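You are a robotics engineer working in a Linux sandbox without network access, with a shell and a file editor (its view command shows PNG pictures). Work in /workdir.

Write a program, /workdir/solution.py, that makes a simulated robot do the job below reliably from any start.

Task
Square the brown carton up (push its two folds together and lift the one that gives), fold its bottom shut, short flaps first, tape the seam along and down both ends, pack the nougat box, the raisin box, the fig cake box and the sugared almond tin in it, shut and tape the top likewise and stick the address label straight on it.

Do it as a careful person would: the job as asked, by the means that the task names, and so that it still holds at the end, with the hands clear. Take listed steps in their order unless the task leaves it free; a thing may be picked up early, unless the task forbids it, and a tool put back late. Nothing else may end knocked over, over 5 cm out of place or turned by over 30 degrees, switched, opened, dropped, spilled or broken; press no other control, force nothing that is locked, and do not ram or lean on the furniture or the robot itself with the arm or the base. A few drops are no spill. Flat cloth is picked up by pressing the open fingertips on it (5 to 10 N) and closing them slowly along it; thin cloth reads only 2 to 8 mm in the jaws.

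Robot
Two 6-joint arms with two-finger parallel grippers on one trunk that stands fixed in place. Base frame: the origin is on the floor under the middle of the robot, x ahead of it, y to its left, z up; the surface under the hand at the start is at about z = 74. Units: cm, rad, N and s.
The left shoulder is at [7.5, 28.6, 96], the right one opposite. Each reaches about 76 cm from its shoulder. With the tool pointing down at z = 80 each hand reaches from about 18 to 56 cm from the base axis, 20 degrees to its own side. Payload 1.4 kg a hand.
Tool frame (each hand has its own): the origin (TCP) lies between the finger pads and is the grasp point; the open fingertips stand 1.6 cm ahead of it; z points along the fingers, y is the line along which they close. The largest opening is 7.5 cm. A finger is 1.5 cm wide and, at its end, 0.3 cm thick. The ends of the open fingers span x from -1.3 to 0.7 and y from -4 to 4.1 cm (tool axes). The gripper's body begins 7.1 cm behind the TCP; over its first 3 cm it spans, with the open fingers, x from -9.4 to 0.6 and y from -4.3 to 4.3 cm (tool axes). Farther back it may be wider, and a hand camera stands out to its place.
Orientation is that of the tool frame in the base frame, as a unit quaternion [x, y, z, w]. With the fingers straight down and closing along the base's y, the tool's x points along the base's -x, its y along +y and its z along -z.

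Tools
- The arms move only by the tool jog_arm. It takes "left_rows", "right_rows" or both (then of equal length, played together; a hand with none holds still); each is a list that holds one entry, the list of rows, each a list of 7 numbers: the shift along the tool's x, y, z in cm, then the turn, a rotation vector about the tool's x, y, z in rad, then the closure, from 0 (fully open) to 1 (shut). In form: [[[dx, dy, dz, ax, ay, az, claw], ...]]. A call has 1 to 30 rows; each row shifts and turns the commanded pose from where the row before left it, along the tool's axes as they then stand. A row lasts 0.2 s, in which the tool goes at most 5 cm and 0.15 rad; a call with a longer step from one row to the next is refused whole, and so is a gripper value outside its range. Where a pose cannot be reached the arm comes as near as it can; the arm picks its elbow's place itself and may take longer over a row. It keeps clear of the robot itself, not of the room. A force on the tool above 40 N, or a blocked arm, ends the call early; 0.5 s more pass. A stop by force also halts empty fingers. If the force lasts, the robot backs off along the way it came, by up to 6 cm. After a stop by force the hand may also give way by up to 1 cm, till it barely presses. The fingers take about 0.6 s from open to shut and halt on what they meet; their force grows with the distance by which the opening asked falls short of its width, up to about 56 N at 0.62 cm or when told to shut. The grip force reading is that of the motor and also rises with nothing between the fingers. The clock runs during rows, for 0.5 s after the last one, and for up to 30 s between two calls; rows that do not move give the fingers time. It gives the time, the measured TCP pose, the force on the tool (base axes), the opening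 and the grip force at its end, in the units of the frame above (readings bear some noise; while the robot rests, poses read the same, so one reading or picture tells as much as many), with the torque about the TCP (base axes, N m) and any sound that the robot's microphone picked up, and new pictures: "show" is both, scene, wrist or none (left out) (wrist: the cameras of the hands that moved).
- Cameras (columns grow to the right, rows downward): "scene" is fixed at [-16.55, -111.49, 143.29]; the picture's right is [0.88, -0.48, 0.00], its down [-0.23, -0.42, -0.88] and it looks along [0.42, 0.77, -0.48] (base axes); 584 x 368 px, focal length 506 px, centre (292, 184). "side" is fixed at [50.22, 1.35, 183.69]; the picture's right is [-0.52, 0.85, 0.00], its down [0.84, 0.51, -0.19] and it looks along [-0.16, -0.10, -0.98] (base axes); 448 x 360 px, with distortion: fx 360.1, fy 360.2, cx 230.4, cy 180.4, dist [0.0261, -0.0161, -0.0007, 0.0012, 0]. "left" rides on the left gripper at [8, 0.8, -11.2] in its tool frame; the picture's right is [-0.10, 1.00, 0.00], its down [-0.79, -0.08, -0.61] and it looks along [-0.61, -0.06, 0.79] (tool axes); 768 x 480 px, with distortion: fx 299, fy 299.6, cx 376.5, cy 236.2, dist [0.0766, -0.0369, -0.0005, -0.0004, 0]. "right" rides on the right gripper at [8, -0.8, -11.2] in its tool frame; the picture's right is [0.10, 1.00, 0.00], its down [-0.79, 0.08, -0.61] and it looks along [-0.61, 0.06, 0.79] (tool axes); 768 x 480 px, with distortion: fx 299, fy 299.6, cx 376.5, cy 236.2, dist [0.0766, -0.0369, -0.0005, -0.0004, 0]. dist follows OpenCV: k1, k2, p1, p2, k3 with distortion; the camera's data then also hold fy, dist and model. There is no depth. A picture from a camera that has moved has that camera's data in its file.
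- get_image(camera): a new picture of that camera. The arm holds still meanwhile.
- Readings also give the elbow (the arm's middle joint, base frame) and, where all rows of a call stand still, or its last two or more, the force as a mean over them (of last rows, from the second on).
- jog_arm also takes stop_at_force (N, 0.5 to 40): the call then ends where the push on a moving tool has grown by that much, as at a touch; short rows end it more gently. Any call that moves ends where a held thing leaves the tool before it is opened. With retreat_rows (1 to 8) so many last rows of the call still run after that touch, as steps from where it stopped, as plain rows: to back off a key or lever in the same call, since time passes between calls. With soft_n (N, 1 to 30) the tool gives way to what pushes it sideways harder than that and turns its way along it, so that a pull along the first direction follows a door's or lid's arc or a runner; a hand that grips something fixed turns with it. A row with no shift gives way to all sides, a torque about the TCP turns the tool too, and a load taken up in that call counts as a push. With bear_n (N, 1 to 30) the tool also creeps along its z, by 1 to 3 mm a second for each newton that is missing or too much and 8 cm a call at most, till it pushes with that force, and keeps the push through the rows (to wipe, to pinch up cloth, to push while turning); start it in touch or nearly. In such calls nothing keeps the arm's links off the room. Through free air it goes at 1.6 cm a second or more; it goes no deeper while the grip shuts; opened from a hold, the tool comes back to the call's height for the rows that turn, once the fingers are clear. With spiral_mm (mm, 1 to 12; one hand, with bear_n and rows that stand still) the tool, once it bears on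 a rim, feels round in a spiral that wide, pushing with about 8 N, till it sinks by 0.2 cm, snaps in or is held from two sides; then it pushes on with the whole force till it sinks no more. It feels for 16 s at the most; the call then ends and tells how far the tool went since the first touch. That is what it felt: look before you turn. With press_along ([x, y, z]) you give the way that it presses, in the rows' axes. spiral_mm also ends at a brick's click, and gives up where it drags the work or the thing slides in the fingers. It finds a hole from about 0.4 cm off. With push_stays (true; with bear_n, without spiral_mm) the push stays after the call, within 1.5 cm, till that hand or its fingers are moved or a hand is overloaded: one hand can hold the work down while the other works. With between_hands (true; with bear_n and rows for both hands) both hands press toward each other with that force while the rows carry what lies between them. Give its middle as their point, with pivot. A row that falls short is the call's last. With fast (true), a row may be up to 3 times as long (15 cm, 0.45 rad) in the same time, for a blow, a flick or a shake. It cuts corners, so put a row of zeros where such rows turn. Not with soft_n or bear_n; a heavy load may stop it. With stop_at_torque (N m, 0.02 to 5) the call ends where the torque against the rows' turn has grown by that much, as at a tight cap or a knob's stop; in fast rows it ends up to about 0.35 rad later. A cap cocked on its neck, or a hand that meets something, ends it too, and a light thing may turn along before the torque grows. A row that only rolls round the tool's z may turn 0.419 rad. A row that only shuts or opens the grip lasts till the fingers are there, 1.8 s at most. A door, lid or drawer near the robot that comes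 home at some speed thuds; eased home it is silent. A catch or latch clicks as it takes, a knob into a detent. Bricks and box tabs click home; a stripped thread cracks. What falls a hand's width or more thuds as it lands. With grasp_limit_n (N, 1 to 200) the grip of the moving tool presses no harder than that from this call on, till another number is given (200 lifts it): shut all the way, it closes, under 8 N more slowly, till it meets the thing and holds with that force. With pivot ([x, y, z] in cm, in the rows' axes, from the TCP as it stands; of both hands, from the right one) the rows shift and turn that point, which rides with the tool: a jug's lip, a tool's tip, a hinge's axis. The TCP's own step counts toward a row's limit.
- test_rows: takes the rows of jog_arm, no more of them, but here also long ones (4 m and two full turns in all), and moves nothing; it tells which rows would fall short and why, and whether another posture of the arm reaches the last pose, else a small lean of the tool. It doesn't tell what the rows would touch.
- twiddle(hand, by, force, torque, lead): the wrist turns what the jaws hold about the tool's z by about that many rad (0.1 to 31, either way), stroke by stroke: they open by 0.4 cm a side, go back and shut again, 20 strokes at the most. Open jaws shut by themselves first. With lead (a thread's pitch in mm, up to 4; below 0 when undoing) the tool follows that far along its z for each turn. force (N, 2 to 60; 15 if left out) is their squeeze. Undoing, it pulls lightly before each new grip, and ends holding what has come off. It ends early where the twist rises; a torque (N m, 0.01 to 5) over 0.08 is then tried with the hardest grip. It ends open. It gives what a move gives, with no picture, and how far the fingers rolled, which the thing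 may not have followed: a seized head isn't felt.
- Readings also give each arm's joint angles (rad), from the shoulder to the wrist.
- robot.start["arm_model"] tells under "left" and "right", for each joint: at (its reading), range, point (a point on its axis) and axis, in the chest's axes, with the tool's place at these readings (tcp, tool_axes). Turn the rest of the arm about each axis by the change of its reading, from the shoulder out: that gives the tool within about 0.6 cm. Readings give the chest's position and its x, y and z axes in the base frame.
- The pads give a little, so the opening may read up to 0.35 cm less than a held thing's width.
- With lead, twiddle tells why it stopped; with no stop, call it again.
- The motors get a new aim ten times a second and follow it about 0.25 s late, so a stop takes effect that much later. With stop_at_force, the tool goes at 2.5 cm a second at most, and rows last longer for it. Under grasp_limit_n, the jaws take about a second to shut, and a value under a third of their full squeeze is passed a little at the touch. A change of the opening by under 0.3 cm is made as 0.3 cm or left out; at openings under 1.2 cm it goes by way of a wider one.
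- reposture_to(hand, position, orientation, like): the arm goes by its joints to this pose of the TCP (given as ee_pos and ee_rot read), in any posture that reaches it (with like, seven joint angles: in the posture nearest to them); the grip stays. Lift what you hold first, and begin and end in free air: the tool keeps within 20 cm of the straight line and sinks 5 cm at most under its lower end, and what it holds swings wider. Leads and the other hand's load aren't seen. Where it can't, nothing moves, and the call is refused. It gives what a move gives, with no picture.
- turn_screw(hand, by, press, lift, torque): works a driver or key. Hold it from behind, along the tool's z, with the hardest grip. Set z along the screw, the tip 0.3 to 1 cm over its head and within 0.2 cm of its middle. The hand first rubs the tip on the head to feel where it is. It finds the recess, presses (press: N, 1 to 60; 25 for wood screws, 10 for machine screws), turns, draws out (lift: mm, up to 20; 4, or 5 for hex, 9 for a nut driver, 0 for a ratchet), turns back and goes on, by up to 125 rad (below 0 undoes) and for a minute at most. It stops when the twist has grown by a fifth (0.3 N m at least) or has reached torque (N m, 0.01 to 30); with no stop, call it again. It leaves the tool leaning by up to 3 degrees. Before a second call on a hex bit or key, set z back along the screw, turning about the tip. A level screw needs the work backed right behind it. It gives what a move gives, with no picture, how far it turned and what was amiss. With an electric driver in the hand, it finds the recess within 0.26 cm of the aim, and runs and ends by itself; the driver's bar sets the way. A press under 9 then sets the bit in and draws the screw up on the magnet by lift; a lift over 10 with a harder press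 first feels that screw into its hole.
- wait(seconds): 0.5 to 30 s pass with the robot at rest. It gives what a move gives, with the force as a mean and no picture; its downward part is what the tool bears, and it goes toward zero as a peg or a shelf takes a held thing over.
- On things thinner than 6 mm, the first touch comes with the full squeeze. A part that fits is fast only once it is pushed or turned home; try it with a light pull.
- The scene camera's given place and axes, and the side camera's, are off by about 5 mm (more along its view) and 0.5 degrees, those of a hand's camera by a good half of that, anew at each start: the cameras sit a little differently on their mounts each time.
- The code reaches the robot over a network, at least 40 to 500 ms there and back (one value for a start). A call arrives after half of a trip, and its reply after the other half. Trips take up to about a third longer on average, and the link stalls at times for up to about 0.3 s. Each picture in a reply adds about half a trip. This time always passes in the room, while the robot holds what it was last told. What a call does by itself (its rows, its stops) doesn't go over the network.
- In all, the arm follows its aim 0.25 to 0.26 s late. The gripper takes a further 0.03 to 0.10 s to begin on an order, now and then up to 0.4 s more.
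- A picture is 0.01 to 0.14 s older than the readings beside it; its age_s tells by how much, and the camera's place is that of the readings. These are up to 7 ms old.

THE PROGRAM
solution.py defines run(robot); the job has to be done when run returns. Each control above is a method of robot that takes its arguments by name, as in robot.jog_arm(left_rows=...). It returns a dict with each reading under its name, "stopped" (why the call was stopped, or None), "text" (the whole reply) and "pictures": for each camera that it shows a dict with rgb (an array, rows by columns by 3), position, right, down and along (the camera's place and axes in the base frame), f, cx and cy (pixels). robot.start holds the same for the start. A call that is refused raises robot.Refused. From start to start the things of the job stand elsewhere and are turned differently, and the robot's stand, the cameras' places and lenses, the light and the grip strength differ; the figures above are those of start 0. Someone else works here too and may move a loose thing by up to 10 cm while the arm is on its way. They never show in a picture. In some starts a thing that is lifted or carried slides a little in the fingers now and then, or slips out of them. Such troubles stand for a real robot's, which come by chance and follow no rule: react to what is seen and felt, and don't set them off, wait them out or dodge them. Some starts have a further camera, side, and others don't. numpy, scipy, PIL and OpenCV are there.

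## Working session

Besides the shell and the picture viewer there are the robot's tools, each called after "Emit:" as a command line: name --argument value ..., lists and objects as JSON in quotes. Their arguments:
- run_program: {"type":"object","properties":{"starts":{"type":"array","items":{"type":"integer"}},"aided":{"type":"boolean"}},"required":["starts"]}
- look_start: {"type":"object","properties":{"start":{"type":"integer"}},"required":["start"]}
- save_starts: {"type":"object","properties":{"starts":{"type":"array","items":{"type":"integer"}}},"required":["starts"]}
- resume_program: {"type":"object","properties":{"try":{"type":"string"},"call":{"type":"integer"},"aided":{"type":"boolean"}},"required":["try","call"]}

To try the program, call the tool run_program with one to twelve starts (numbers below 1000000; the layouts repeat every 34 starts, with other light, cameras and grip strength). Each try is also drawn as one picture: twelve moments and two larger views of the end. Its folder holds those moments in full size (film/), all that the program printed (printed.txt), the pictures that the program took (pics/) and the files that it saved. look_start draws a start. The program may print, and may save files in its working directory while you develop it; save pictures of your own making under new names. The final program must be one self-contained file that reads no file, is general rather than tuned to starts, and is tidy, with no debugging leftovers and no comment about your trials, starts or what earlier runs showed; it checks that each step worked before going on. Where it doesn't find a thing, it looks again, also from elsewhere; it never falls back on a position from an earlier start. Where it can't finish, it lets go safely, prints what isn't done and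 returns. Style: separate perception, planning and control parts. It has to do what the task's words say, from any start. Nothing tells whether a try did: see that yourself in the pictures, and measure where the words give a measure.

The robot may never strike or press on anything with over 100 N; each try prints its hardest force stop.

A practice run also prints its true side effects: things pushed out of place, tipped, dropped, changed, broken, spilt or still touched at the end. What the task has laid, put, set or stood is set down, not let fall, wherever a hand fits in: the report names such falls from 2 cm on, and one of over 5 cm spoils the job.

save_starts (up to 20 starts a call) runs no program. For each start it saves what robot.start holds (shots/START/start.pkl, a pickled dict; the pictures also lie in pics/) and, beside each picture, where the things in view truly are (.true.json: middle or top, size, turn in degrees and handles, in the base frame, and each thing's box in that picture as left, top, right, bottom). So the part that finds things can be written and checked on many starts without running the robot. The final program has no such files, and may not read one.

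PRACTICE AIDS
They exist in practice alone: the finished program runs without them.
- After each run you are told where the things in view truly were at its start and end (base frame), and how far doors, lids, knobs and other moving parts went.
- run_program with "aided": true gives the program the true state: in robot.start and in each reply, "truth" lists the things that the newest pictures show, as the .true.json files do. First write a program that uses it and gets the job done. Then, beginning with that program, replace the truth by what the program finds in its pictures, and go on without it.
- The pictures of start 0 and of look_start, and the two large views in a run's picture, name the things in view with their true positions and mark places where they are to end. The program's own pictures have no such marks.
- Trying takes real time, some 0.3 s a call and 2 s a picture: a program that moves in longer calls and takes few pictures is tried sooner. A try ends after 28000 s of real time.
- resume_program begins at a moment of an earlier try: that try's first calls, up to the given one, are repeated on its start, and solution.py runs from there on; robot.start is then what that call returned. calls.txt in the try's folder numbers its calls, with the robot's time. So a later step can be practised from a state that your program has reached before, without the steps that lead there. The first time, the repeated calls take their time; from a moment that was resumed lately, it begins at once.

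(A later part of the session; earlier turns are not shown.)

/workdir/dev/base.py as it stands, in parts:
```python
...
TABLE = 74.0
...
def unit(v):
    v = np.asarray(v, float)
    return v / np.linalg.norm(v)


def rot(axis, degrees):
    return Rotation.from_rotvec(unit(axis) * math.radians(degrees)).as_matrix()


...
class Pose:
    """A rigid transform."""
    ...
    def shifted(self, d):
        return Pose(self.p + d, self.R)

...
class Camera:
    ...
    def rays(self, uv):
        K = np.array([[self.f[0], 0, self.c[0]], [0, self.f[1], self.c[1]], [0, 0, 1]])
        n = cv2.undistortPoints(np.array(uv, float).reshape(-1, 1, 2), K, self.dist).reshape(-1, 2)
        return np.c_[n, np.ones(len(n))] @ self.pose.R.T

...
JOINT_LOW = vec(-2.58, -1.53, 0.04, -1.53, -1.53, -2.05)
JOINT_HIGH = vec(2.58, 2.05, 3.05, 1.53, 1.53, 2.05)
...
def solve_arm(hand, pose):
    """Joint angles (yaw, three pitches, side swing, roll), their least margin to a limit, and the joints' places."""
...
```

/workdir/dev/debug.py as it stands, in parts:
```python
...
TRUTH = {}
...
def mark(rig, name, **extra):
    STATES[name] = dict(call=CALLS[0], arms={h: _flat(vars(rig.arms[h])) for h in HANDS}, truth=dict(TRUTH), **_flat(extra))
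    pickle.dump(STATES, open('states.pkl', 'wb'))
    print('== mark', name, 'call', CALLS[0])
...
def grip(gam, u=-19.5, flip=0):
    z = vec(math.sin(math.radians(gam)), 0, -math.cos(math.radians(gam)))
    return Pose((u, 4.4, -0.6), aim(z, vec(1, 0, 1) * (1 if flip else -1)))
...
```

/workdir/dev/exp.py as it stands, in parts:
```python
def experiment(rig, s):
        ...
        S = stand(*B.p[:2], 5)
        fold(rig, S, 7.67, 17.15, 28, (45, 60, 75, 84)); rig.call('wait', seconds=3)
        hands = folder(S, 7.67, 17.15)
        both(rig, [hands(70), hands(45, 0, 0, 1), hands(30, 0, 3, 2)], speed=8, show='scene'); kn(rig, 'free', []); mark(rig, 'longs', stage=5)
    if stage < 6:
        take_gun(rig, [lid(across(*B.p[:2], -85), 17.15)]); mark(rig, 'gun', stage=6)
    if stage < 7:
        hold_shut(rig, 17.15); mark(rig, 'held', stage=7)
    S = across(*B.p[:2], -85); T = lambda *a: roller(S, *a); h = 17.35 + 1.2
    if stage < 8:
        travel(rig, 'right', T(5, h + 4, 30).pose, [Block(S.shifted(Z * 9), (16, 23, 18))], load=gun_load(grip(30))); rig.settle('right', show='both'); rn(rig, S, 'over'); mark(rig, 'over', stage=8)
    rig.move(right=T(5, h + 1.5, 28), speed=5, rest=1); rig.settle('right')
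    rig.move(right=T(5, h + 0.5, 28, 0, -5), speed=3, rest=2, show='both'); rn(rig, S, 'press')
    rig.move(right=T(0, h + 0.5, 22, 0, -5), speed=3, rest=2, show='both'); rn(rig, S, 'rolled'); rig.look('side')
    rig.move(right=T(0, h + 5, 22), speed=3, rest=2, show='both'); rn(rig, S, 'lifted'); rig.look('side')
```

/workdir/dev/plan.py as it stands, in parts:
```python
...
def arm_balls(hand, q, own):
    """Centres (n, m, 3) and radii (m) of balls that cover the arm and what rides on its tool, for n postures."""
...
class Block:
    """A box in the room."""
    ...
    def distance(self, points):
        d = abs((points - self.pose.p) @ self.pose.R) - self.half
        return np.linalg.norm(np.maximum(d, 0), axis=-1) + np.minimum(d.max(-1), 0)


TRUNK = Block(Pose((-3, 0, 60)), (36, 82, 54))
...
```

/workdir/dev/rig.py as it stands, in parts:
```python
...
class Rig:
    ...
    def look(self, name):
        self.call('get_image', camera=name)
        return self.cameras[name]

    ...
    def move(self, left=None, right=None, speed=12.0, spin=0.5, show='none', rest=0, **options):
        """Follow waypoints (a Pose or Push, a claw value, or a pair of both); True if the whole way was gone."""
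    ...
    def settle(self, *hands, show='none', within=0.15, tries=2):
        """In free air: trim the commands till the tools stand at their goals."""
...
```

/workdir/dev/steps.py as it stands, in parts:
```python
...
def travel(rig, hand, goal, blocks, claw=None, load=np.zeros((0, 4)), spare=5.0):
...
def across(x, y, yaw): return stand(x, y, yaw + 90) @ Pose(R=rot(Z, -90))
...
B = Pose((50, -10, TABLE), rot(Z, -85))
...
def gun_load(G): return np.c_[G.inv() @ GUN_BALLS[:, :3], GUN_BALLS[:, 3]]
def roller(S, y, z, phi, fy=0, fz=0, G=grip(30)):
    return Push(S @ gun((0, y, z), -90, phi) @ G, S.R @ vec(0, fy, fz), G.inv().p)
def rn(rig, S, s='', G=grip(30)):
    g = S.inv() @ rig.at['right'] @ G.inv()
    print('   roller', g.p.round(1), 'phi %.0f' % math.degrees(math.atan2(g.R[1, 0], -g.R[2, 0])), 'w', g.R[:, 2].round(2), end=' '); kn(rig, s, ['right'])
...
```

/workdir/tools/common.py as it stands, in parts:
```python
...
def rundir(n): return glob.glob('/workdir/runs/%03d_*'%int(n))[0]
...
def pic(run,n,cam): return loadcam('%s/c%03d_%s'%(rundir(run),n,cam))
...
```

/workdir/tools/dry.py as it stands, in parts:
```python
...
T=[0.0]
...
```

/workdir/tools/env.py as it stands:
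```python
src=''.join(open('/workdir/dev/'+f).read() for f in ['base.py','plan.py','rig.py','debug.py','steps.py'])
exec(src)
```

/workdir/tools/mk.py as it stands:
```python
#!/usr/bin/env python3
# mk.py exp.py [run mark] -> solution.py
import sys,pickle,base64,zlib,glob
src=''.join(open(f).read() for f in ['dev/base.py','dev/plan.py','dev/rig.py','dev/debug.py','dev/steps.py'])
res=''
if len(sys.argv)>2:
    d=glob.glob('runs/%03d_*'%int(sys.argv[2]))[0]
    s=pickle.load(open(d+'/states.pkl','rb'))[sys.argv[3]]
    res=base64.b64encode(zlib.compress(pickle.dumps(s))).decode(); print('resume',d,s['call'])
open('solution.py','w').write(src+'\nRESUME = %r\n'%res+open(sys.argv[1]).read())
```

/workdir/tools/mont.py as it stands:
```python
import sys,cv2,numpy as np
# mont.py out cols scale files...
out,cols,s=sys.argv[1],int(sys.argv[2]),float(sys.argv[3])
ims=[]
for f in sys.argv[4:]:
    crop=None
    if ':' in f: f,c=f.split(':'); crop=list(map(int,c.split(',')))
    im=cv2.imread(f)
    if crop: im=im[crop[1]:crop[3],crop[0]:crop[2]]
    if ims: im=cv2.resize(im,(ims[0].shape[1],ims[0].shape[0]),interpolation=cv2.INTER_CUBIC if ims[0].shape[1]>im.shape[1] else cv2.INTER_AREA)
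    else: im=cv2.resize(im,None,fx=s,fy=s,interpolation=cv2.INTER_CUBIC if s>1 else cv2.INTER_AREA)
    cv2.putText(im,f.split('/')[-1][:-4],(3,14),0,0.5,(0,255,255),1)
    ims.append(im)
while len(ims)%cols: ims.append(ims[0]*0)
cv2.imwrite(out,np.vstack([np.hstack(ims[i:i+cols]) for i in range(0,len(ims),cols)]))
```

```bash
cd /workdir; python3 tools/v.py 73 2 3 197s:260,60,500,240 198s:260,60,500,240 200s:260,60,500,240 201side:100,60,340,240 2>&1 || ls runs/073_start42; cat tools/v.py
```

```text
Traceback (most recent call last):
  File "/workdir/tools/v.py", line 10, in <module>
    else: fs.append(d+'/c%03d_%s.png'%(int(a[:-1]),N[a[-1]])+c)
                                       ~~~^^^^^^^^
ValueError: invalid literal for int() with base 10: '201sid'
c187_scene.json
c187_scene.png
c188_scene.json
c188_scene.png
c189_scene.json
c189_scene.png
c190_scene.json
c190_scene.png
c191_scene.json
c191_scene.png
c192_scene.json
c192_scene.png
c194_right.json
c194_right.png
c194_scene.json
c194_scene.png
c197_right.json
c197_right.png
c197_scene.json
c197_scene.png
c198_right.json
c198_right.png
c198_scene.json
c198_scene.png
c199_side.json
c199_side.png
c200_right.json
c200_right.png
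c200_scene.json
c200_scene.png
c201_side.json
c201_side.png
calls.txt
film
film.png
log.pkl
pics
printed.txt
solution.py
states.pkl
#!/usr/bin/env python3
# v.py run cols scale spec...   spec: 12s (scene) 12l 12r 12d (side), optional :x0,y0,x1,y1 ; 'S','D','L','R' = all of that camera; fN = film frame
import sys,glob,os,subprocess
d=glob.glob('/workdir/runs/%03d_*'%int(sys.argv[1]))[0]
N={'s':'scene','l':'left','r':'right','d':'side'}; fs=[]
for a in sys.argv[4:]:
    a,_,c=a.partition(':'); c=':'+c if c else ''
    if a in 'SDLR': fs+=[f+c for f in sorted(glob.glob(d+'/c*_%s.png'%N[a.lower()]))]
    elif a[0]=='f': fs+=[f+c for f in sorted(glob.glob(d+'/film/%s*.png'%('%02d'%int(a[1:]) if a[1:] else '')))]
    else: fs.append(d+'/c%03d_%s.png'%(int(a[:-1]),N[a[-1]])+c)
if os.path.exists('/workdir/view/a.png'): os.remove('/workdir/view/a.png')
subprocess.run(['python3','/workdir/tools/mont.py','/workdir/view/a.png',sys.argv[2],sys.argv[3]]+fs)
```

View /workdir/view/a.png

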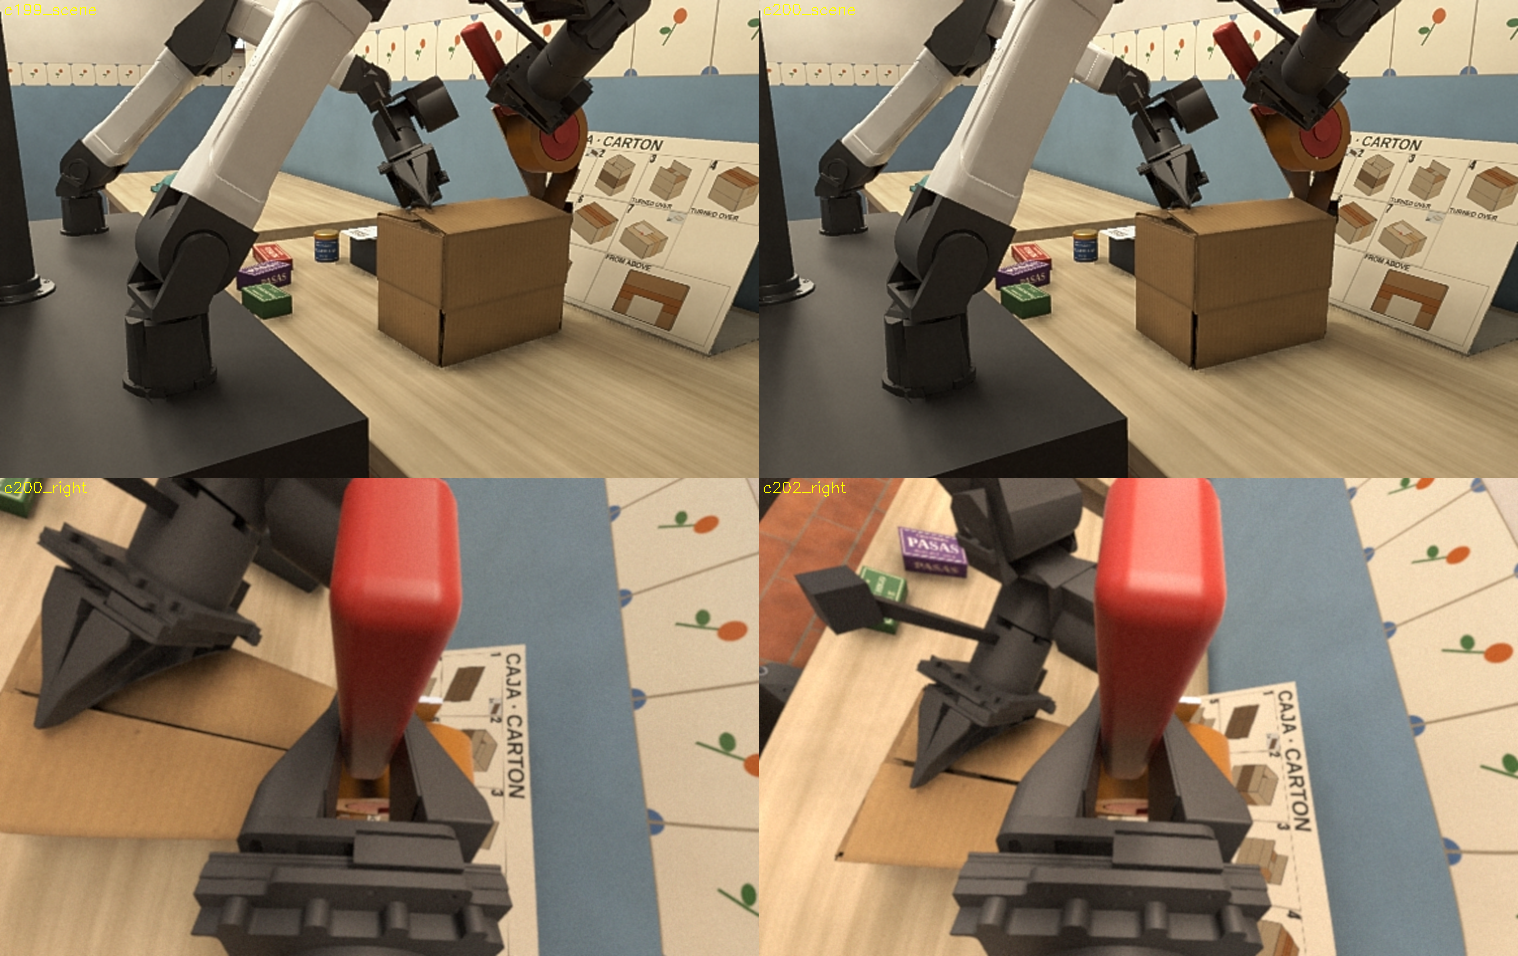

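```bash
cd /workdir; python3 tools/v.py 73 2 2.5 197s:260,60,500,240 198s:260,60,500,240 200s:260,60,500,240 201d:100,60,340,240
```

```text
(no output)
```

View /workdir/view/a.png

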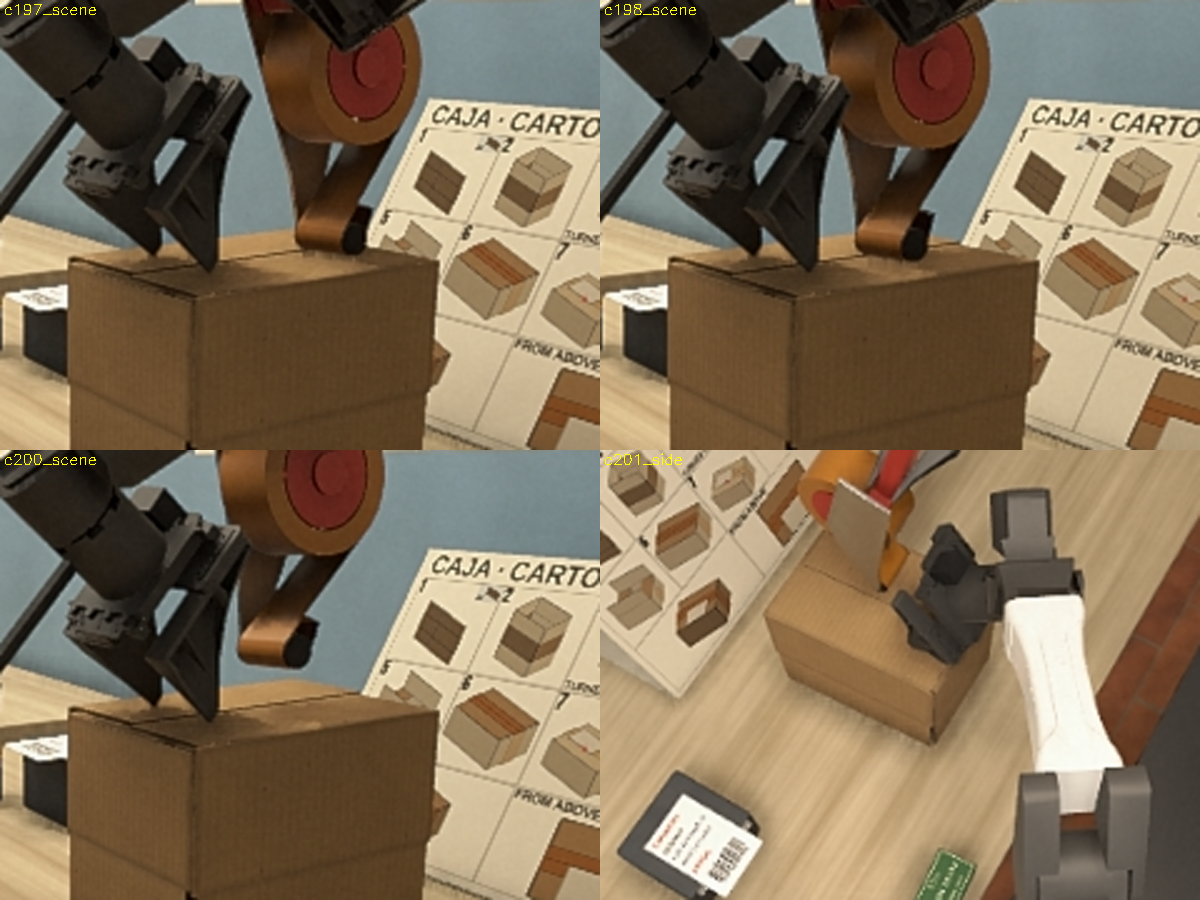

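```bash
cd /workdir; python3 - <<'E'
import pickle
L=pickle.load(open('runs/073_start42/log.pkl','rb'))
for r in L[-6:]:
    print(r['call'], [k for k in r if k not in ('args','cams','truth','text')][20:], [ (t) for t in r.get('truth',[]) if 'gun' in t['name']])
print(L[-4]['text'][:1500])
E
cat tools/common.py
```

```text
196 ['chest axes', 'call', 'name'] [{'name': 'red tape gun', 'centre': [55.3, -11.1, 107.6], 'size': [30.7, 12.5, 5.8], 'yaw': -9.0, 'tilt': 86, 'foot_top_z': [90.9, 124.3], 'handles': [[50.0, -10.6, 115.5]]}]
197 ["right joints allow a turn about the tool's z of", 'chest position', 'chest axes', 'call', 'name'] [{'name': 'red tape gun', 'centre': [55.4, -11.0, 107.5], 'size': [30.7, 12.5, 5.8], 'yaw': -6.0, 'tilt': 87, 'foot_top_z': [90.9, 124.2], 'handles': [[49.9, -10.6, 115.3]]}]
198 ["right joints allow a turn about the tool's z of", 'chest position', 'chest axes', 'call', 'name'] [{'name': 'red tape gun', 'centre': [52.4, -11.2, 107.6], 'size': [30.7, 12.5, 5.8], 'yaw': -8.0, 'tilt': 87, 'foot_top_z': [90.9, 124.3], 'handles': [[47.4, -10.8, 115.7]]}]
199 [] [{'name': 'red tape gun', 'centre': [52.4, -11.2, 107.6], 'size': [30.7, 12.5, 5.8], 'yaw': -8.0, 'tilt': 87, 'foot_top_z': [90.9, 124.3], 'handles': [[47.4, -10.8, 115.7]]}]
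200 ["right joints allow a turn about the tool's z of", 'chest position', 'chest axes', 'call', 'name'] [{'name': 'red tape gun', 'centre': [51.7, -11.3, 110.7], 'size': [30.7, 12.5, 5.8], 'yaw': -12.0, 'tilt': 86, 'foot_top_z': [94.1, 127.4], 'handles': [[47.3, -10.7, 119.2]]}]
201 [] [{'name': 'red tape gun', 'centre': [51.7, -11.2, 110.7], 'size': [30.7, 12.5, 5.8], 'yaw': -12.0, 'tilt': 86, 'foot_top_z': [94.1, 127.4], 'handles': [[47.3, -10.7, 119.2]]}]
time: 443.4
left_ee_pos: [43.07, -11.2, 93.26]
left_ee_rot: [-0.021, 0.908, -0.003, 0.418]
left_contact_force: [-0.3, -0.7, 13.5]
left_mean force: [0.43, -0.8, 13.44]
left_torque: [-0.06, -0.05, -0.04]
left_finger_gap: 5.95
left_gripper_force: 0.1
left_joint angles: [0.986, 0.766, 0.0, 1.098, 0.716, 2.264, 0.822]
left_elbow: [17.19, 13.1, 115.01]
right_ee_pos: [47.88, -9.94, 113.23]
right_ee_rot: [0.508, 0.681, 0.476, -0.227]
right_contact_force: [1.5, -0.8, 2.6]
right_mean force: [1.83, -0.47, 2.18]
right_torque: [-0.01, -0.23, 0.0]
right_finger_gap: 2.18
right_gripper_force: 59.3
right_joint angles: [0.082, 0.396, 0.0, 1.285, 0.955, 0.534, 1.658]
right_elbow: [18.21, -29.02, 120.4]
right joints allow a turn about the tool's z of: [0.349, -3.84]
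chest position: [-0.01, -0.01, 96.02]
chest axes: [[1.0, 0.0, 0.0002], [0.0, 1.0, -0.0001], [-0.0002, 0.0001, 1.0]]
import sys,json,glob,pickle
sys.path.insert(0,'/workdir/dev')
from base import *
np.set_printoptions(precision=2,suppress=True,linewidth=200)
def rundir(n): return glob.glob('/workdir/runs/%03d_*'%int(n))[0]
def loadcam(path):
    p=json.load(open(path+'.json')); p['rgb']=cv2.imread(path+'.png')[:,:,::-1].copy(); return Camera(p)
def pic(run,n,cam): return loadcam('%s/c%03d_%s'%(rundir(run),n,cam))
def ortho(c,z,x0,x1,y0,y1,s=20,grid=True):
    xs=np.arange(x1,x0,-1/s); ys=np.arange(y1,y0,-1/s)
    G=np.stack([*np.meshgrid(xs,ys,indexing='ij'),np.full((len(xs),len(ys)),z)],-1)
    uv=c.project(G).reshape(len(xs),len(ys),2).astype(np.float32)
    im=cv2.remap(c.rgb[:,:,::-1],uv[...,0],uv[...,1],cv2.INTER_CUBIC)
    if grid:
        for x in range(int(np.ceil(x0/5)*5),int(x1)+1,5):
            r=int((x1-x)*s); cv2.line(im,(0,r),(im.shape[1],r),(0,255,0),1); cv2.putText(im,str(x),(0,r-2),0,.4,(255,0,0))
        for y in range(int(np.ceil(y0/5)*5),int(y1)+1,5):
            r=int((y1-y)*s); cv2.line(im,(r,0),(r,im.shape[0]),(0,255,0),1); cv2.putText(im,str(y),(r+2,10),0,.4,(255,0,0))
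    return im
```

```bash
cd /workdir; python3 - <<'E'
s=open('dev/exp.py').read()
s=s[:s.index('    S = across(*B.p[:2], -85); T =')]+"""    S = across(*B.p[:2], -85); S1 = S @ Pose((-2.1, -1.5, 1.2)); T = lambda *a: roller(S1, *a); h = 17.35 + 1.2
    if stage < 8:
        travel(rig, 'right', T(5, h + 4, 30).pose, [Block(S.shifted(Z * 9), (16, 23, 18))], load=gun_load(grip(30))); rig.settle('right', show='both'); rn(rig, S, 'over'); mark(rig, 'over', stage=8)
    def go(*w, s='', **k):
        rig.move(right=[T(*a) for a in w], speed=3, rest=2, show='scene'); rn(rig, S1, s); print('      ', TRUTH['red tape gun']['centre'], TRUTH['red tape gun']['yaw'], [k for k in rig.reply if 'sound' in k or 'hear' in k])
    go((6, h + 1, 28)); rig.settle('right')
    go((6, h, 28, 0, -10), s='press')
    go((1, h, 22, 0, -10), s='rolled'); rig.look('side')
    go((1, h + 3, 22), s='lifted'); rig.look('side'); mark(rig, 't1', stage=9)
    go((13.6, h + 2, 36), (13.6, h - 2, 33)); rig.settle('right')
    go((12.5, h - 2, 33, -3, 0), s='wall')
    go((12.5, h - 1.2, 33, -3, 0), (12.1, h - 0.3, 34, -3, -3), (11.2, h, 35, -1, -8), (8, h, 32, 0, -10), s='edge')
    go((1, h, 22, 0, -10), s='rolled'); rig.look('side'); mark(rig, 't2', stage=9)
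    go((1, h + 3, 22), s='lifted'); rig.look('side')
"""
open('dev/exp.py','w').write(s)
E
python3 tools/mk.py dev/exp.py 73 over; python3 tools/dry.py | grep -v "^  *\[" | cut -c1-200 | grep -e DRY -e dry -e Error -e travel
```

```text
resume runs/073_start42 194
dry time 27 s, calls 203
```

Emit:
resume_program --try "073_start42" --call 194 --aided true

```text
start 42: the program ran to its end; ended at 471 s after 16 calls; force stops 0; side effects: pc carton back bottom is still touched; pc carton front bottom is still touched; pc gun is still touched; picture: runs/074_start42/film.png
truly, at the start (base frame, cm): brown carton middle [44.7, -4.5, 74.2], turned -90.0 degrees; nougat box middle [39.6, 37.1, 75.2], turned -98.0 degrees; brown carton inside top [40.5, -4.5, 81.8], turned -90.0 degrees; raisin box middle [32.9, 23.4, 75.8], turned 22.0 degrees; fig cake box middle [29.1, 12.1, 75.5], turned 95.0 degrees; sugared almond tin middle [50.3, 34.2, 76.9], turned -42.0 degrees; address label middle [55.2, 23.0, 81.5], turned -90.0 degrees; brown carton front bottom flap middle [36.1, -4.5, 74.2], turned to 0.0 degrees (shut 90.0, open 0.0); brown carton left bottom flap middle [36.5, -1.0, 74.8], turned to 0.0 degrees (shut 90.0, open 0.0); brown carton back bottom flap middle [36.1, -19.5, 75.1], turned to 0.0 degrees (shut 90.0, open 0.0); brown carton left wall middle [44.7, -1.0, 74.8], turned to 2.0 degrees (shut 90.0, open 0.0); brown carton right bottom flap middle [36.5, -23.0, 74.4], turned to -0.0 degrees (shut 90.0, open 0.0); brown carton back wall middle [44.7, -19.5, 75.1], turned to 178.0 degrees (shut 90.0, open 0.0); brown carton right wall middle [44.7, -23.0, 74.4], turned to 2.0 degrees (shut 90.0, open 0.0); label feeder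 middle [57.8, 23.0, 77.7], turned -90.0 degrees; brown carton left top flap middle [52.9, -1.0, 74.8], turned to 0.0 degrees (shut 90.0, open 0.0)
truly, at the end (base frame, cm): brown carton middle [42.8, -4.0, 86.4], turned 180.0 degrees; nougat box middle [39.6, 37.1, 75.2], turned -98.0 degrees; brown carton inside top [42.7, -11.7, 90.6], turned 180.0 degrees; raisin box middle [32.9, 23.4, 75.8], turned 22.0 degrees; fig cake box middle [29.1, 12.1, 75.5], turned 95.0 degrees; sugared almond tin middle [50.3, 34.2, 76.9], turned -42.0 degrees; address label middle [55.2, 23.0, 81.5], turned -90.0 degrees; brown carton front bottom flap middle [42.7, -7.8, 91.2], turned to 90.3 degrees (shut 90.0, open 0.0); brown carton back bottom flap middle [42.1, -15.6, 91.2], turned to 90.3 degrees (shut 90.0, open 0.0); brown carton left bottom flap middle [49.8, -11.6, 90.8], turned to 90.0 degrees (shut 90.0, open 0.0); red tape gun middle [51.4, -9.0, 109.8], turned -8.0 degrees; brown carton right bottom flap middle [35.0, -11.8, 90.8], turned to 90.0 degrees (shut 90.0, open 0.0); brown carton back wall middle [42.1, -19.4, 86.4], turned to 92.4 degrees (shut 90.0, open 0.0); brown carton right wall middle [31.2, -11.6, 86.4], turned to 87.6 degrees (shut 90.0, open 0.0); brown carton front top flap middle [42.8, -4.0, 77.8], turned to -0.1 degrees (shut 90.0, open 0.0); brown carton back top flap middle [42.1, -19.3, 77.8], turned to 1.5 degrees (shut 90.0, open 0.0)
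truly, parts that move: brown carton front bottom flap turns from 90 (shut) to 0 (open) degrees: 0 at the start, 0 to 90.3 on the way, 90.3 at the end; brown carton left bottom flap turns from 90 (shut) to 0 (open) degrees: 0 at the start, 0 to 90 on the way, 90 at the end; brown carton back bottom flap turns from 90 (shut) to 0 (open) degrees: 0 at the start, 0 to 90.3 on the way, 90.3 at the end; brown carton left wall turns from 90 (shut) to 0 (open) degrees: 2 at the start, 2 to 87.7 on the way, 87.6 at the end; brown carton right bottom flap turns from 90 (shut) to 0 (open) degrees: -0 at the start, -0 to 90 on the way, 90 at the end; brown carton back wall turns from 90 (shut) to 0 (open) degrees: 178 at the start, 92.3 to 178 on the way, 92.4 at the end; brown carton right wall turns from 90 (shut) to 0 (open) degrees: 2 at the start, 2 to 87.7 on the way, 87.6 at the end; brown carton left top flap turns from 90 (shut) to 0 (open) degrees: 0 at the start, 0 to 0 on the way, 0 at the end
   roller [ 0.1  5.9 19.2] phi 27 w [ 1.   -0.    0.01] #195 W88 B 90 90 89 90 T 0~ -0 1 1~ c[50.9 -10.4 86.4] x[1 0.05 -0 ] z[-0 0.01 -1 ] | r[50.3 -7.8 113.8] e[0.3 -0 -0.2] F[2 1 -3]
       [55.0, -9.2, 108.1] -10.0 []
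   roller [ 0.4  5.2 18.4] phi 26 w [ 1.   -0.01  0.02] #198 press W88 B 90 90 90 90 T 0~ -0 1 1~ c[50.9 -10.4 86.4] x[1 0.05 -0 ] z[-0 0 -1] | r[49.8 -7.8 113 ] e[-0.2 -0.1 -0 ] F[2 -2 8]
       [54.4, -9.2, 107.6] -11.0 ['heard']
   roller [ 0.8  1.5 18.4] phi 23 w [ 1.   -0.01  0.03] #199 rolled W88 B 90 90 90 90 T 0~ -0 1 1~ c[50.9 -10.4 86.4] x[1 0.05 -0 ] z[-0 0 -1] | r[47.3 -8 113.3] e[0.3 -0.2 -0.2] F[2 -1 6]
       [51.6, -9.6, 107.6] -16.0 ['heard']
   roller [ 0.2  0.6 21.5] phi 21 w [ 1.   -0.01  0.01] #201 lifted W88 B 90 90 90 90 T 0~ -0 1 1~ c[50.9 -10.4 86.4] x[1 0.05 -0 ] z[-0 0 -1] | r[47.1 -7.8 116.5] e[0.1 0 -0 ] F[-2 0 -5]
       [51.2, -9.3, 110.4] -15.0 ['heard']
== mark t1 call 202
   roller [ 0.2 13.5 16.7] phi 33 w [ 1.   -0.    0.01] #203 W88 B 90 90 90 90 T 0~ -0 1 1~ c[50.9 -10.4 86.4] x[1 0.05 -0 ] z[-0 0 -1] | r[55.8 -7.6 110.6] e[-0.1 -0.1 0.1] F[-0 1 -3]
       [60.9, -8.6, 105.3] -7.0 ['heard']
   roller [-0.1 13.2 16.6] phi 34 w [1.   0.   0.01] #205 wall W88 B 90 90 90 90 T 0~ -0 1 1~ c[50.8 -10.4 86.4] x[1 0.05 -0 ] z[-0 0 -1] | r[55.1 -7.4 110.4] e[0.3 0.2 -0.1] F[6 0 -4]
       [60.6, -8.7, 105.0] -7.0 ['heard']
   roller [ 2.7 10.1 15.4] phi 33 w [ 0.99 -0.06  0.09] #206 edge W88 B 90 90 90 90 T 0~ -0 -1 1~ c[48.3 -11.2 86.4] x[1 0.02 -0 ] z[-0 0 -1] | r[52.7 -8.3 109.2] e[2 -0.6 -3.4] F[8 2 -0]
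       [58.0, -10.2, 104.1] -15.0 []
   roller [ 3.3  4.1 15.1] phi 25 w [ 0.99 -0.05  0.11] #207 rolled W88 B 90 90 90 90 T 0~ -0~ -1 2 c[42.4 -11.8 86.4] x[1 -0.01 -0 ] z[-0 -0 -1] | r[49.4 -8.7 109.7] e[2.3 -0.9 -3.8] F[7 -0 -3]
       [54.0, -10.8, 104.1] -22.0 []
== mark t2 call 208
   roller [-0.1  0.6 20.9] phi 21 w [ 1. -0.  0.] #209 lifted W88 B 90 90 90 90 T 0~ -0~ -0 2~ c[42.4 -11.7 86.4] x[1 -0.01 0 ] z[0 0 -1] | r[47.2 -7.7 115.9] e[0.1 0.1 -0.6] F[0 -1 -4]
       [51.4, -9.0, 109.7] -8.0 ['heard']
```

```bash
cd /workdir; python3 - <<'E'
import pickle
L=pickle.load(open('runs/074_start42/log.pkl','rb'))
for r in L:
    print(r['call'], r.get('heard'))
E
python3 tools/v.py 74 3 2 198s:260,60,500,240 199s:260,60,500,240 201s:260,60,500,240 205s:260,60,500,240 206s:260,60,500,240 209s:260,60,500,240
```

```text
195 None
196 None
197 None
198 rip
199 rip
200 None
201 rip
202 None
203 snap
204 None
205 rip
206 None
207 None
208 None
209 rip
210 None
```

View /workdir/view/a.png

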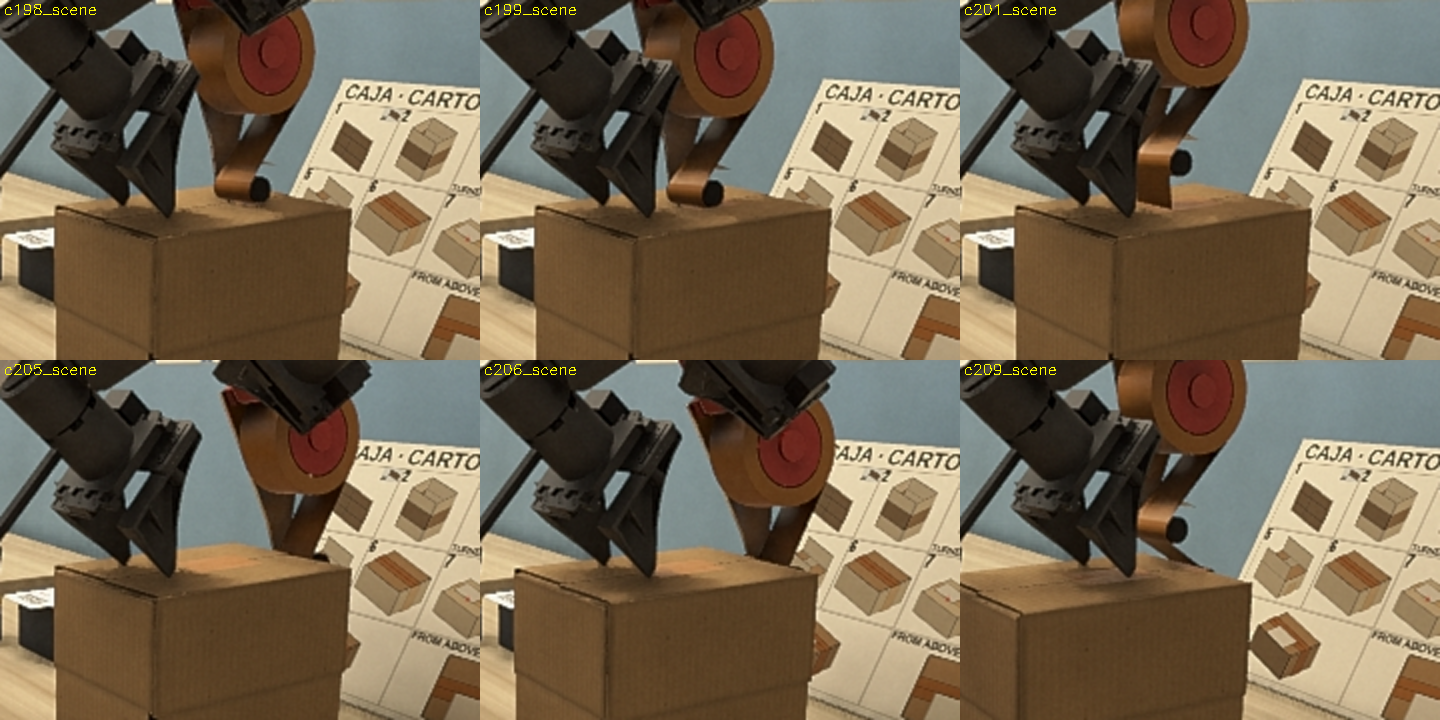

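```bash
cd /workdir
cat > /tmp/g.py <<'E'
import sys; sys.path.insert(0,'/workdir/tools')
from common import *
L=pickle.load(open(rundir(31)+'/log.pkl','rb'))
for r in L:
    for t in r.get('truth') or []:
        if 'gun' in t['name'] and 'left' in r['cams']: print(r['call'],t)
E
python3 /tmp/g.py; python3 tools/v.py 31 2 1 7l 13l 18l 15l
```

```text
7 {'name': 'red tape gun', 'centre': [44.5, -23.6, 92.7], 'size': [30.7, 12.5, 5.8], 'yaw': -2.0, 'tilt': 86, 'foot_top_z': [78.0, 107.4], 'handles': [[36.1, -23.5, 97.3]]}
13 {'name': 'red tape gun', 'centre': [45.5, -23.1, 87.3], 'size': [30.7, 12.5, 5.8], 'yaw': 2.0, 'tilt': 88, 'foot_top_z': [74.5, 100.1], 'handles': [[36.5, -23.5, 90.1]]}
15 {'name': 'red tape gun', 'centre': [45.4, -23.1, 87.6], 'size': [30.7, 12.5, 5.8], 'yaw': 2.0, 'tilt': 88, 'foot_top_z': [74.5, 100.8], 'handles': [[36.4, -23.5, 90.8]]}
18 {'name': 'red tape gun', 'centre': [39.3, -23.0, 87.6], 'size': [30.7, 12.5, 5.8], 'yaw': 2.0, 'tilt': 87, 'foot_top_z': [74.5, 100.7], 'handles': [[30.3, -23.4, 90.7]]}
21 {'name': 'red tape gun', 'centre': [33.0, -22.9, 87.6], 'size': [30.7, 12.5, 5.8], 'yaw': 3.0, 'tilt': 88, 'foot_top_z': [74.5, 100.7], 'handles': [[24.0, -23.5, 90.7]]}
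23 {'name': 'red tape gun', 'centre': [32.9, -22.8, 87.7], 'size': [30.7, 12.5, 5.8], 'yaw': 4.0, 'tilt': 88, 'foot_top_z': [74.5, 100.9], 'handles': [[23.9, -23.5, 90.9]]}
```

View /workdir/view/a.png

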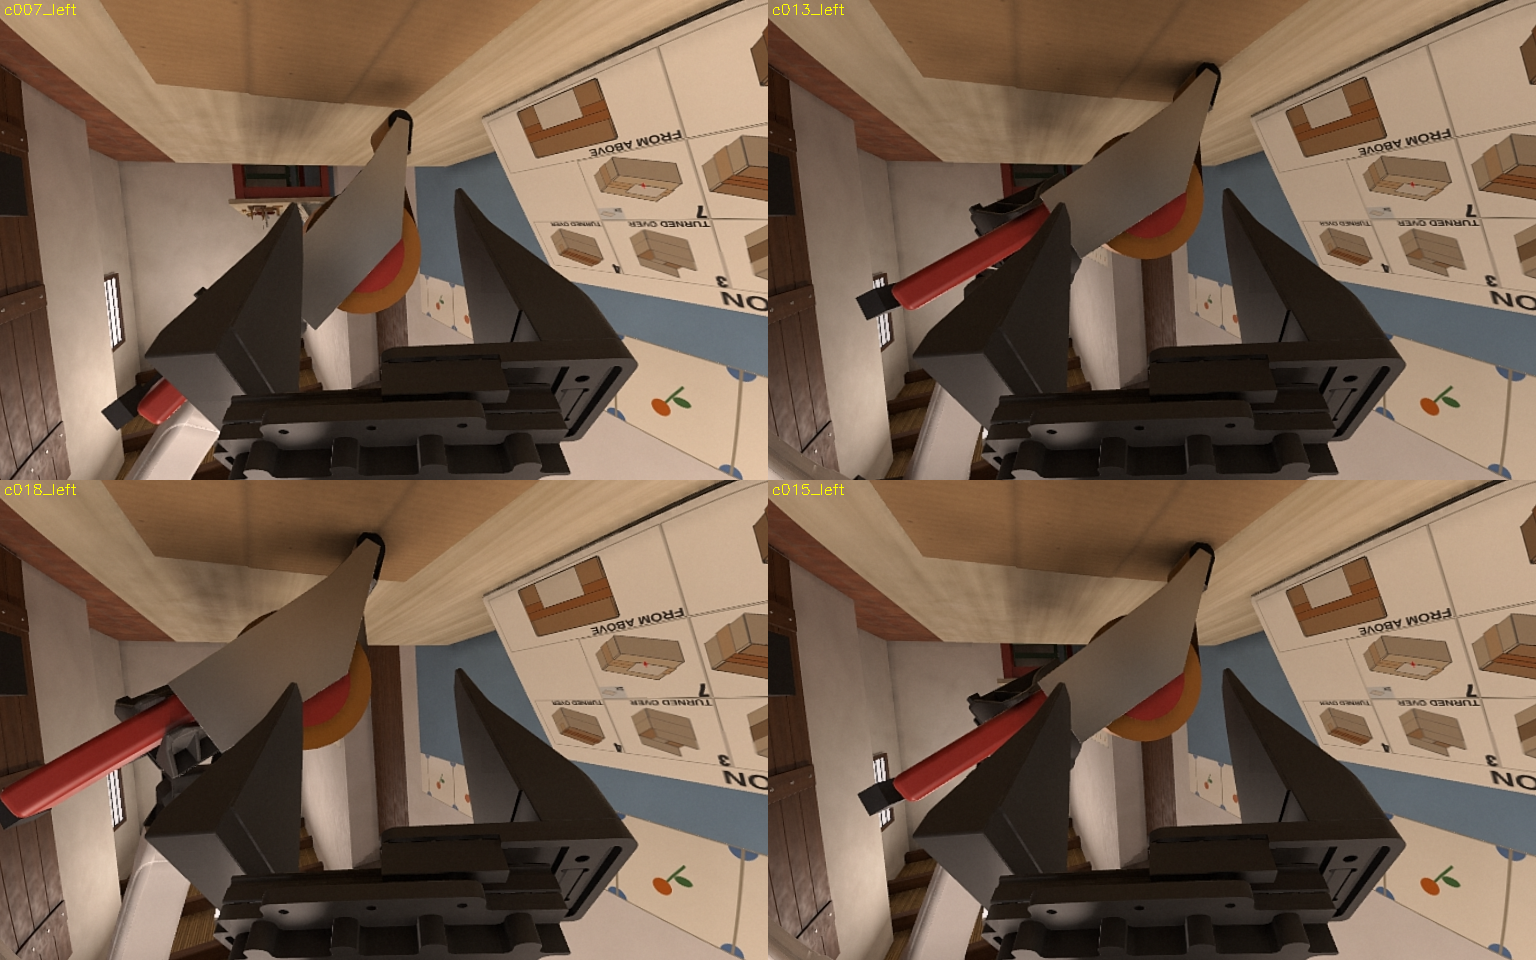

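```bash
cd /workdir; cat > /tmp/g.py <<'E'
import sys; sys.path.insert(0,'/workdir/tools')
from common import *
c=pic(31,18,'left')
px=np.array([(370,57),(360,60),(330,93),(290,125),(230,163),(168,202),(222,270),(350,195),(380,62),(371,53),(190,228),(10,320),(375,108)],float)
r=c.rays(px); y=-23+2.7
P=c.pose.p+r*((y-c.pose.p[1])/r[:,1])[:,None]
P[10:12]=(c.pose.p+r*((-23.3-c.pose.p[1])/r[:,1])[:,None])[10:12]
u=unit((P[10]-P[11])[[0,2]]); v=np.array([-u[1],u[0]])
print(u)
ro=P[0][[0,2]]-u*0.5
for p in P: print(p.round(1),round((p[[0,2]]-ro)@u,1),round((p[[0,2]]-ro)@v,1))
E
python3 /tmp/g.py
cat > tools/tapesearch2.py <<'E'
exec(open('/workdir/tools/env.py').read())
import itertools
def m(S,G,y,z,phi):
    P=roller(S,y,z,phi,G=G).pose; q,mg,J=solve_arm('right',P)
    if mg>-0.1:
        c,r=arm_balls('right',q,np.r_[np.array([[-4.4,0,-10,7.]]),gun_load(G)])
        mg=min(mg,(TRUNK.distance(c[0])-r)[:8].min()/10)
    return mg
res=[]
for gam,u in ((10,-19.5),(30,-19.5),(48,-19.5),(30,-24),(48,-24)):
  G=grip(gam,u)
  for yaw in (-100,-85,-70,-55,-40,-26):
    out=[]
    for hinge in (17.15,9.95):
      best=(-9,)
      for x,y in itertools.product(range(36,56,2),range(-20,8,3)):
        S=Pose((x,y,TABLE),rot(Z,yaw)); v=9
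        for a in ((12.6,hinge-5,20),(12.6,hinge+1.5,30),(-12.6,hinge-6,62),(-12.6,hinge-6,42),(-12.6,hinge+1,60)):
            v=min(v,m(S,G,*a))
            if v<best[0]: break
        if v>best[0]: best=(round(float(v),2),x,y)
      out.append(best)
    print(gam,u,yaw,out)
E
python3 tools/tapesearch2.py
```

```text
[ 0.91 -0.42]
[ 48.1 -20.3  77.7] 0.5 -0.0
[ 47.3 -20.3  78. ] -0.4 -0.1
[ 44.7 -20.3  80.4] -3.7 1.1
[ 41.6 -20.3  82.8] -7.5 1.9
[ 37.5 -20.3  85.3] -12.3 2.5
[ 33.7 -20.3  87.7] -16.7 3.1
[ 36.1 -20.3  92.4] -16.5 8.4
[ 45.5 -20.3  87.9] -6.1 8.2
[ 48.9 -20.3  78. ] 1.1 0.6
[ 48.2 -20.3  77.4] 0.7 -0.2
[ 34.1 -23.3  89.5] -17.1 4.9
[ 23.9 -23.3  94.2] -28.3 4.9
[ 48.2 -20.3  81.3] -0.9 3.4
10 -19.5 -100 [(0.03, 54, -17), (-0.17, 54, -20)]
10 -19.5 -85 [(0.04, 46, -11), (0.01, 48, -11)]
10 -19.5 -70 [(0.05, 38, -2), (-0.02, 42, 1)]
10 -19.5 -55 [(-0.55, 36, 7), (-0.39, 36, 7)]
10 -19.5 -40 [(-1.17, 36, 1), (-1.06, 36, 1)]
10 -19.5 -26 [(-1.34, 36, -2), (-1.23, 36, -2)]
30 -19.5 -100 [(-0.01, 54, -11), (-0.11, 54, -8)]
30 -19.5 -85 [(0.15, 44, -14), (-0.01, 48, -17)]
30 -19.5 -70 [(0.17, 38, -5), (-0.05, 44, -5)]
30 -19.5 -55 [(-0.21, 36, 1), (-0.13, 38, -2)]
30 -19.5 -40 [(-0.69, 36, -2), (-0.48, 36, -2)]
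30 -19.5 -26 [(-0.92, 36, -5), (-0.8, 36, -5)]
48 -19.5 -100 [(0.02, 50, -17), (-0.07, 54, -11)]
48 -19.5 -85 [(0.08, 42, -14), (-0.05, 48, -20)]
48 -19.5 -70 [(0.1, 40, -5), (-0.04, 44, -14)]
48 -19.5 -55 [(-0.13, 36, 1), (-0.02, 40, -5)]
48 -19.5 -40 [(-0.45, 36, -2), (-0.18, 36, -2)]
48 -19.5 -26 [(-0.65, 36, -8), (-0.46, 36, -5)]
30 -24 -100 [(-0.0, 50, -17), (-0.11, 54, -8)]
30 -24 -85 [(0.04, 46, -11), (-0.02, 48, -14)]
30 -24 -70 [(0.02, 40, -2), (-0.03, 42, -5)]
30 -24 -55 [(-0.32, 36, 4), (-0.04, 36, 4)]
30 -24 -40 [(-0.73, 36, -2), (-0.55, 36, 1)]
30 -24 -26 [(-1.02, 36, -5), (-0.84, 36, -2)]
48 -24 -100 [(-0.11, 52, -14), (-0.1, 54, -11)]
48 -24 -85 [(-0.04, 46, -8), (0.01, 46, -14)]
48 -24 -70 [(-0.07, 38, 4), (0.03, 42, -5)]
48 -24 -55 [(-0.31, 36, 4), (-0.04, 36, 4)]
48 -24 -40 [(-0.6, 36, -2), (-0.29, 36, 1)]
48 -24 -26 [(-0.76, 36, -5), (-0.53, 36, -2)]
```

```bash
cd /workdir; cat > tools/tapesearch2.py <<'E'
exec(open('/workdir/tools/env.py').read())
import itertools
def m(S,G,y,z,phi):
    P=roller(S,y,z,phi,G=G).pose; q,mg,J=solve_arm('right',P)
    d=np.minimum(q-JOINT_LOW,JOINT_HIGH-q); k=str(np.argmin(d)+1) if abs(d.min()-mg)<1e-6 else 'R'
    c,r=arm_balls('right',q,np.r_[np.array([[-4.4,0,-10,7.]]),gun_load(G)])
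    t=(TRUNK.distance(c[0])-r)[:8].min()/10
    if t<mg: mg,k=t,'T'
    return '%5.2f%s'%(mg,k)
G=grip(30,-19)
for hinge in (17.15,9.95):
  for yaw in (-85,):
    for name,a in (('far25',(12.6,hinge-4.3,25)),('near68',(-12.6,hinge-5,68))):
      print(hinge,yaw,name,'x=40..60')
      for y in (-2,-8,-14,-20):
        print('%4d'%y,' '.join(m(Pose((x,y,TABLE),rot(Z,yaw)),G,*a) for x in range(40,62,2)))
E
python3 tools/tapesearch2.py; python3 - <<'E'
import pickle
s=pickle.load(open('/workdir/shots/8/start.pkl','rb'))
print([j['range'] for j in s['arm_model']['right']['joints']] if 'joints' in s['arm_model']['right'] else s['arm_model']['right'])
E
```

```text
17.15 -85 far25 x=40..60
  -2  0.166  0.186  0.196  0.216  0.20R  0.02R -0.17R -0.36R -0.55R -0.74R -0.93R
  -8  0.366  0.376  0.386  0.38R  0.20R  0.01R -0.18R -0.36R -0.55R -0.74R -0.93R
 -14  0.465  0.465  0.465  0.28R  0.10R -0.09R -0.27R -0.46R -0.64R -0.83R -1.02R
 -20  0.274  0.224  0.164  0.064 -0.134 -0.27R -0.45R -0.62R -0.81R -0.99R -1.17R
17.15 -85 near68 x=40..60
  -2 -0.173 -0.163 -0.143 -0.123 -0.073 -0.023  0.033  0.103  0.163  0.233  0.303
  -8 -0.582 -0.372 -0.143 -0.143 -0.123 -0.083 -0.023  0.043  0.113  0.193  0.263
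 -14 -0.074  0.133  0.113  0.073  0.053  0.063  0.093  0.143  0.193  0.253  0.305
 -20 -0.104 -0.084 -0.044  0.014  0.094  0.204  0.195  0.165  0.155  0.155  0.155
9.95 -85 far25 x=40..60
  -2  0.166  0.186  0.196  0.216  0.226  0.246  0.06R -0.14R -0.33R -0.53R -0.73R
  -8  0.366  0.376  0.386  0.396  0.406  0.25R  0.06R -0.14R -0.33R -0.53R -0.73R
 -14  0.465  0.465  0.465  0.465  0.35R  0.16R -0.03R -0.23R -0.42R -0.62R -0.81R
 -20  0.435  0.435  0.435  0.34R  0.16R -0.02R -0.21R -0.40R -0.59R -0.78R -0.96R
9.95 -85 near68 x=40..60
  -2 -1.304 -1.594 -1.274 -0.934 -0.674 -0.474 -0.324 -0.204 -0.104 -0.014  0.074
  -8 -1.792 -1.882 -2.092 -1.214 -1.114 -0.594 -0.324 -0.154 -0.034  0.074  0.154
 -14 -0.34T -0.34T -0.34T -0.27T -0.153 -0.103 -0.043  0.033  0.103  0.173  0.253
 -20 -0.34T -0.34T -0.34T -0.27T -0.14T  0.03T  0.195  0.165  0.155  0.155  0.155
{'at': [0.75503, 0.2625, 0.0, 1.59506, 1.27147, 1.5584, 0.75189], 'range': [[-2.58309, 3.01942], [-1.53589, 2.05949], [0.0, 0.0], [0.03491, 3.05433], [-1.53589, 1.53589], [0.03491, 3.10669], [-2.05949, 2.05949]], 'point': [[6.0, -30.0, -4.09], [7.45, -28.63, 0.0], [7.45, -28.63, 0.0], [12.44, -23.93, 25.5], [30.79, -6.66, 24.32], [33.74, -3.89, 16.97], [30.86, -6.54, 13.39]], 'axis': [[0.0, 0.0, 1.0], [-0.6854, 0.7282, 0.0], [0.0, 0.0, 0.0], [-0.6854, 0.7282, 0.0], [-0.6854, 0.7282, 0.0], [-0.7282, -0.6853, -0.0124], [0.0005, 0.0176, -0.9998]], 'slides': [False, False, False, False, False, False, False], 'tcp': [26.47, -6.32, 0.29], 'tool_axes': [[-1.0, -0.0033, -0.0006], [-0.0033, 0.9998, 0.0176], [0.0005, 0.0176, -0.9998]]}
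```

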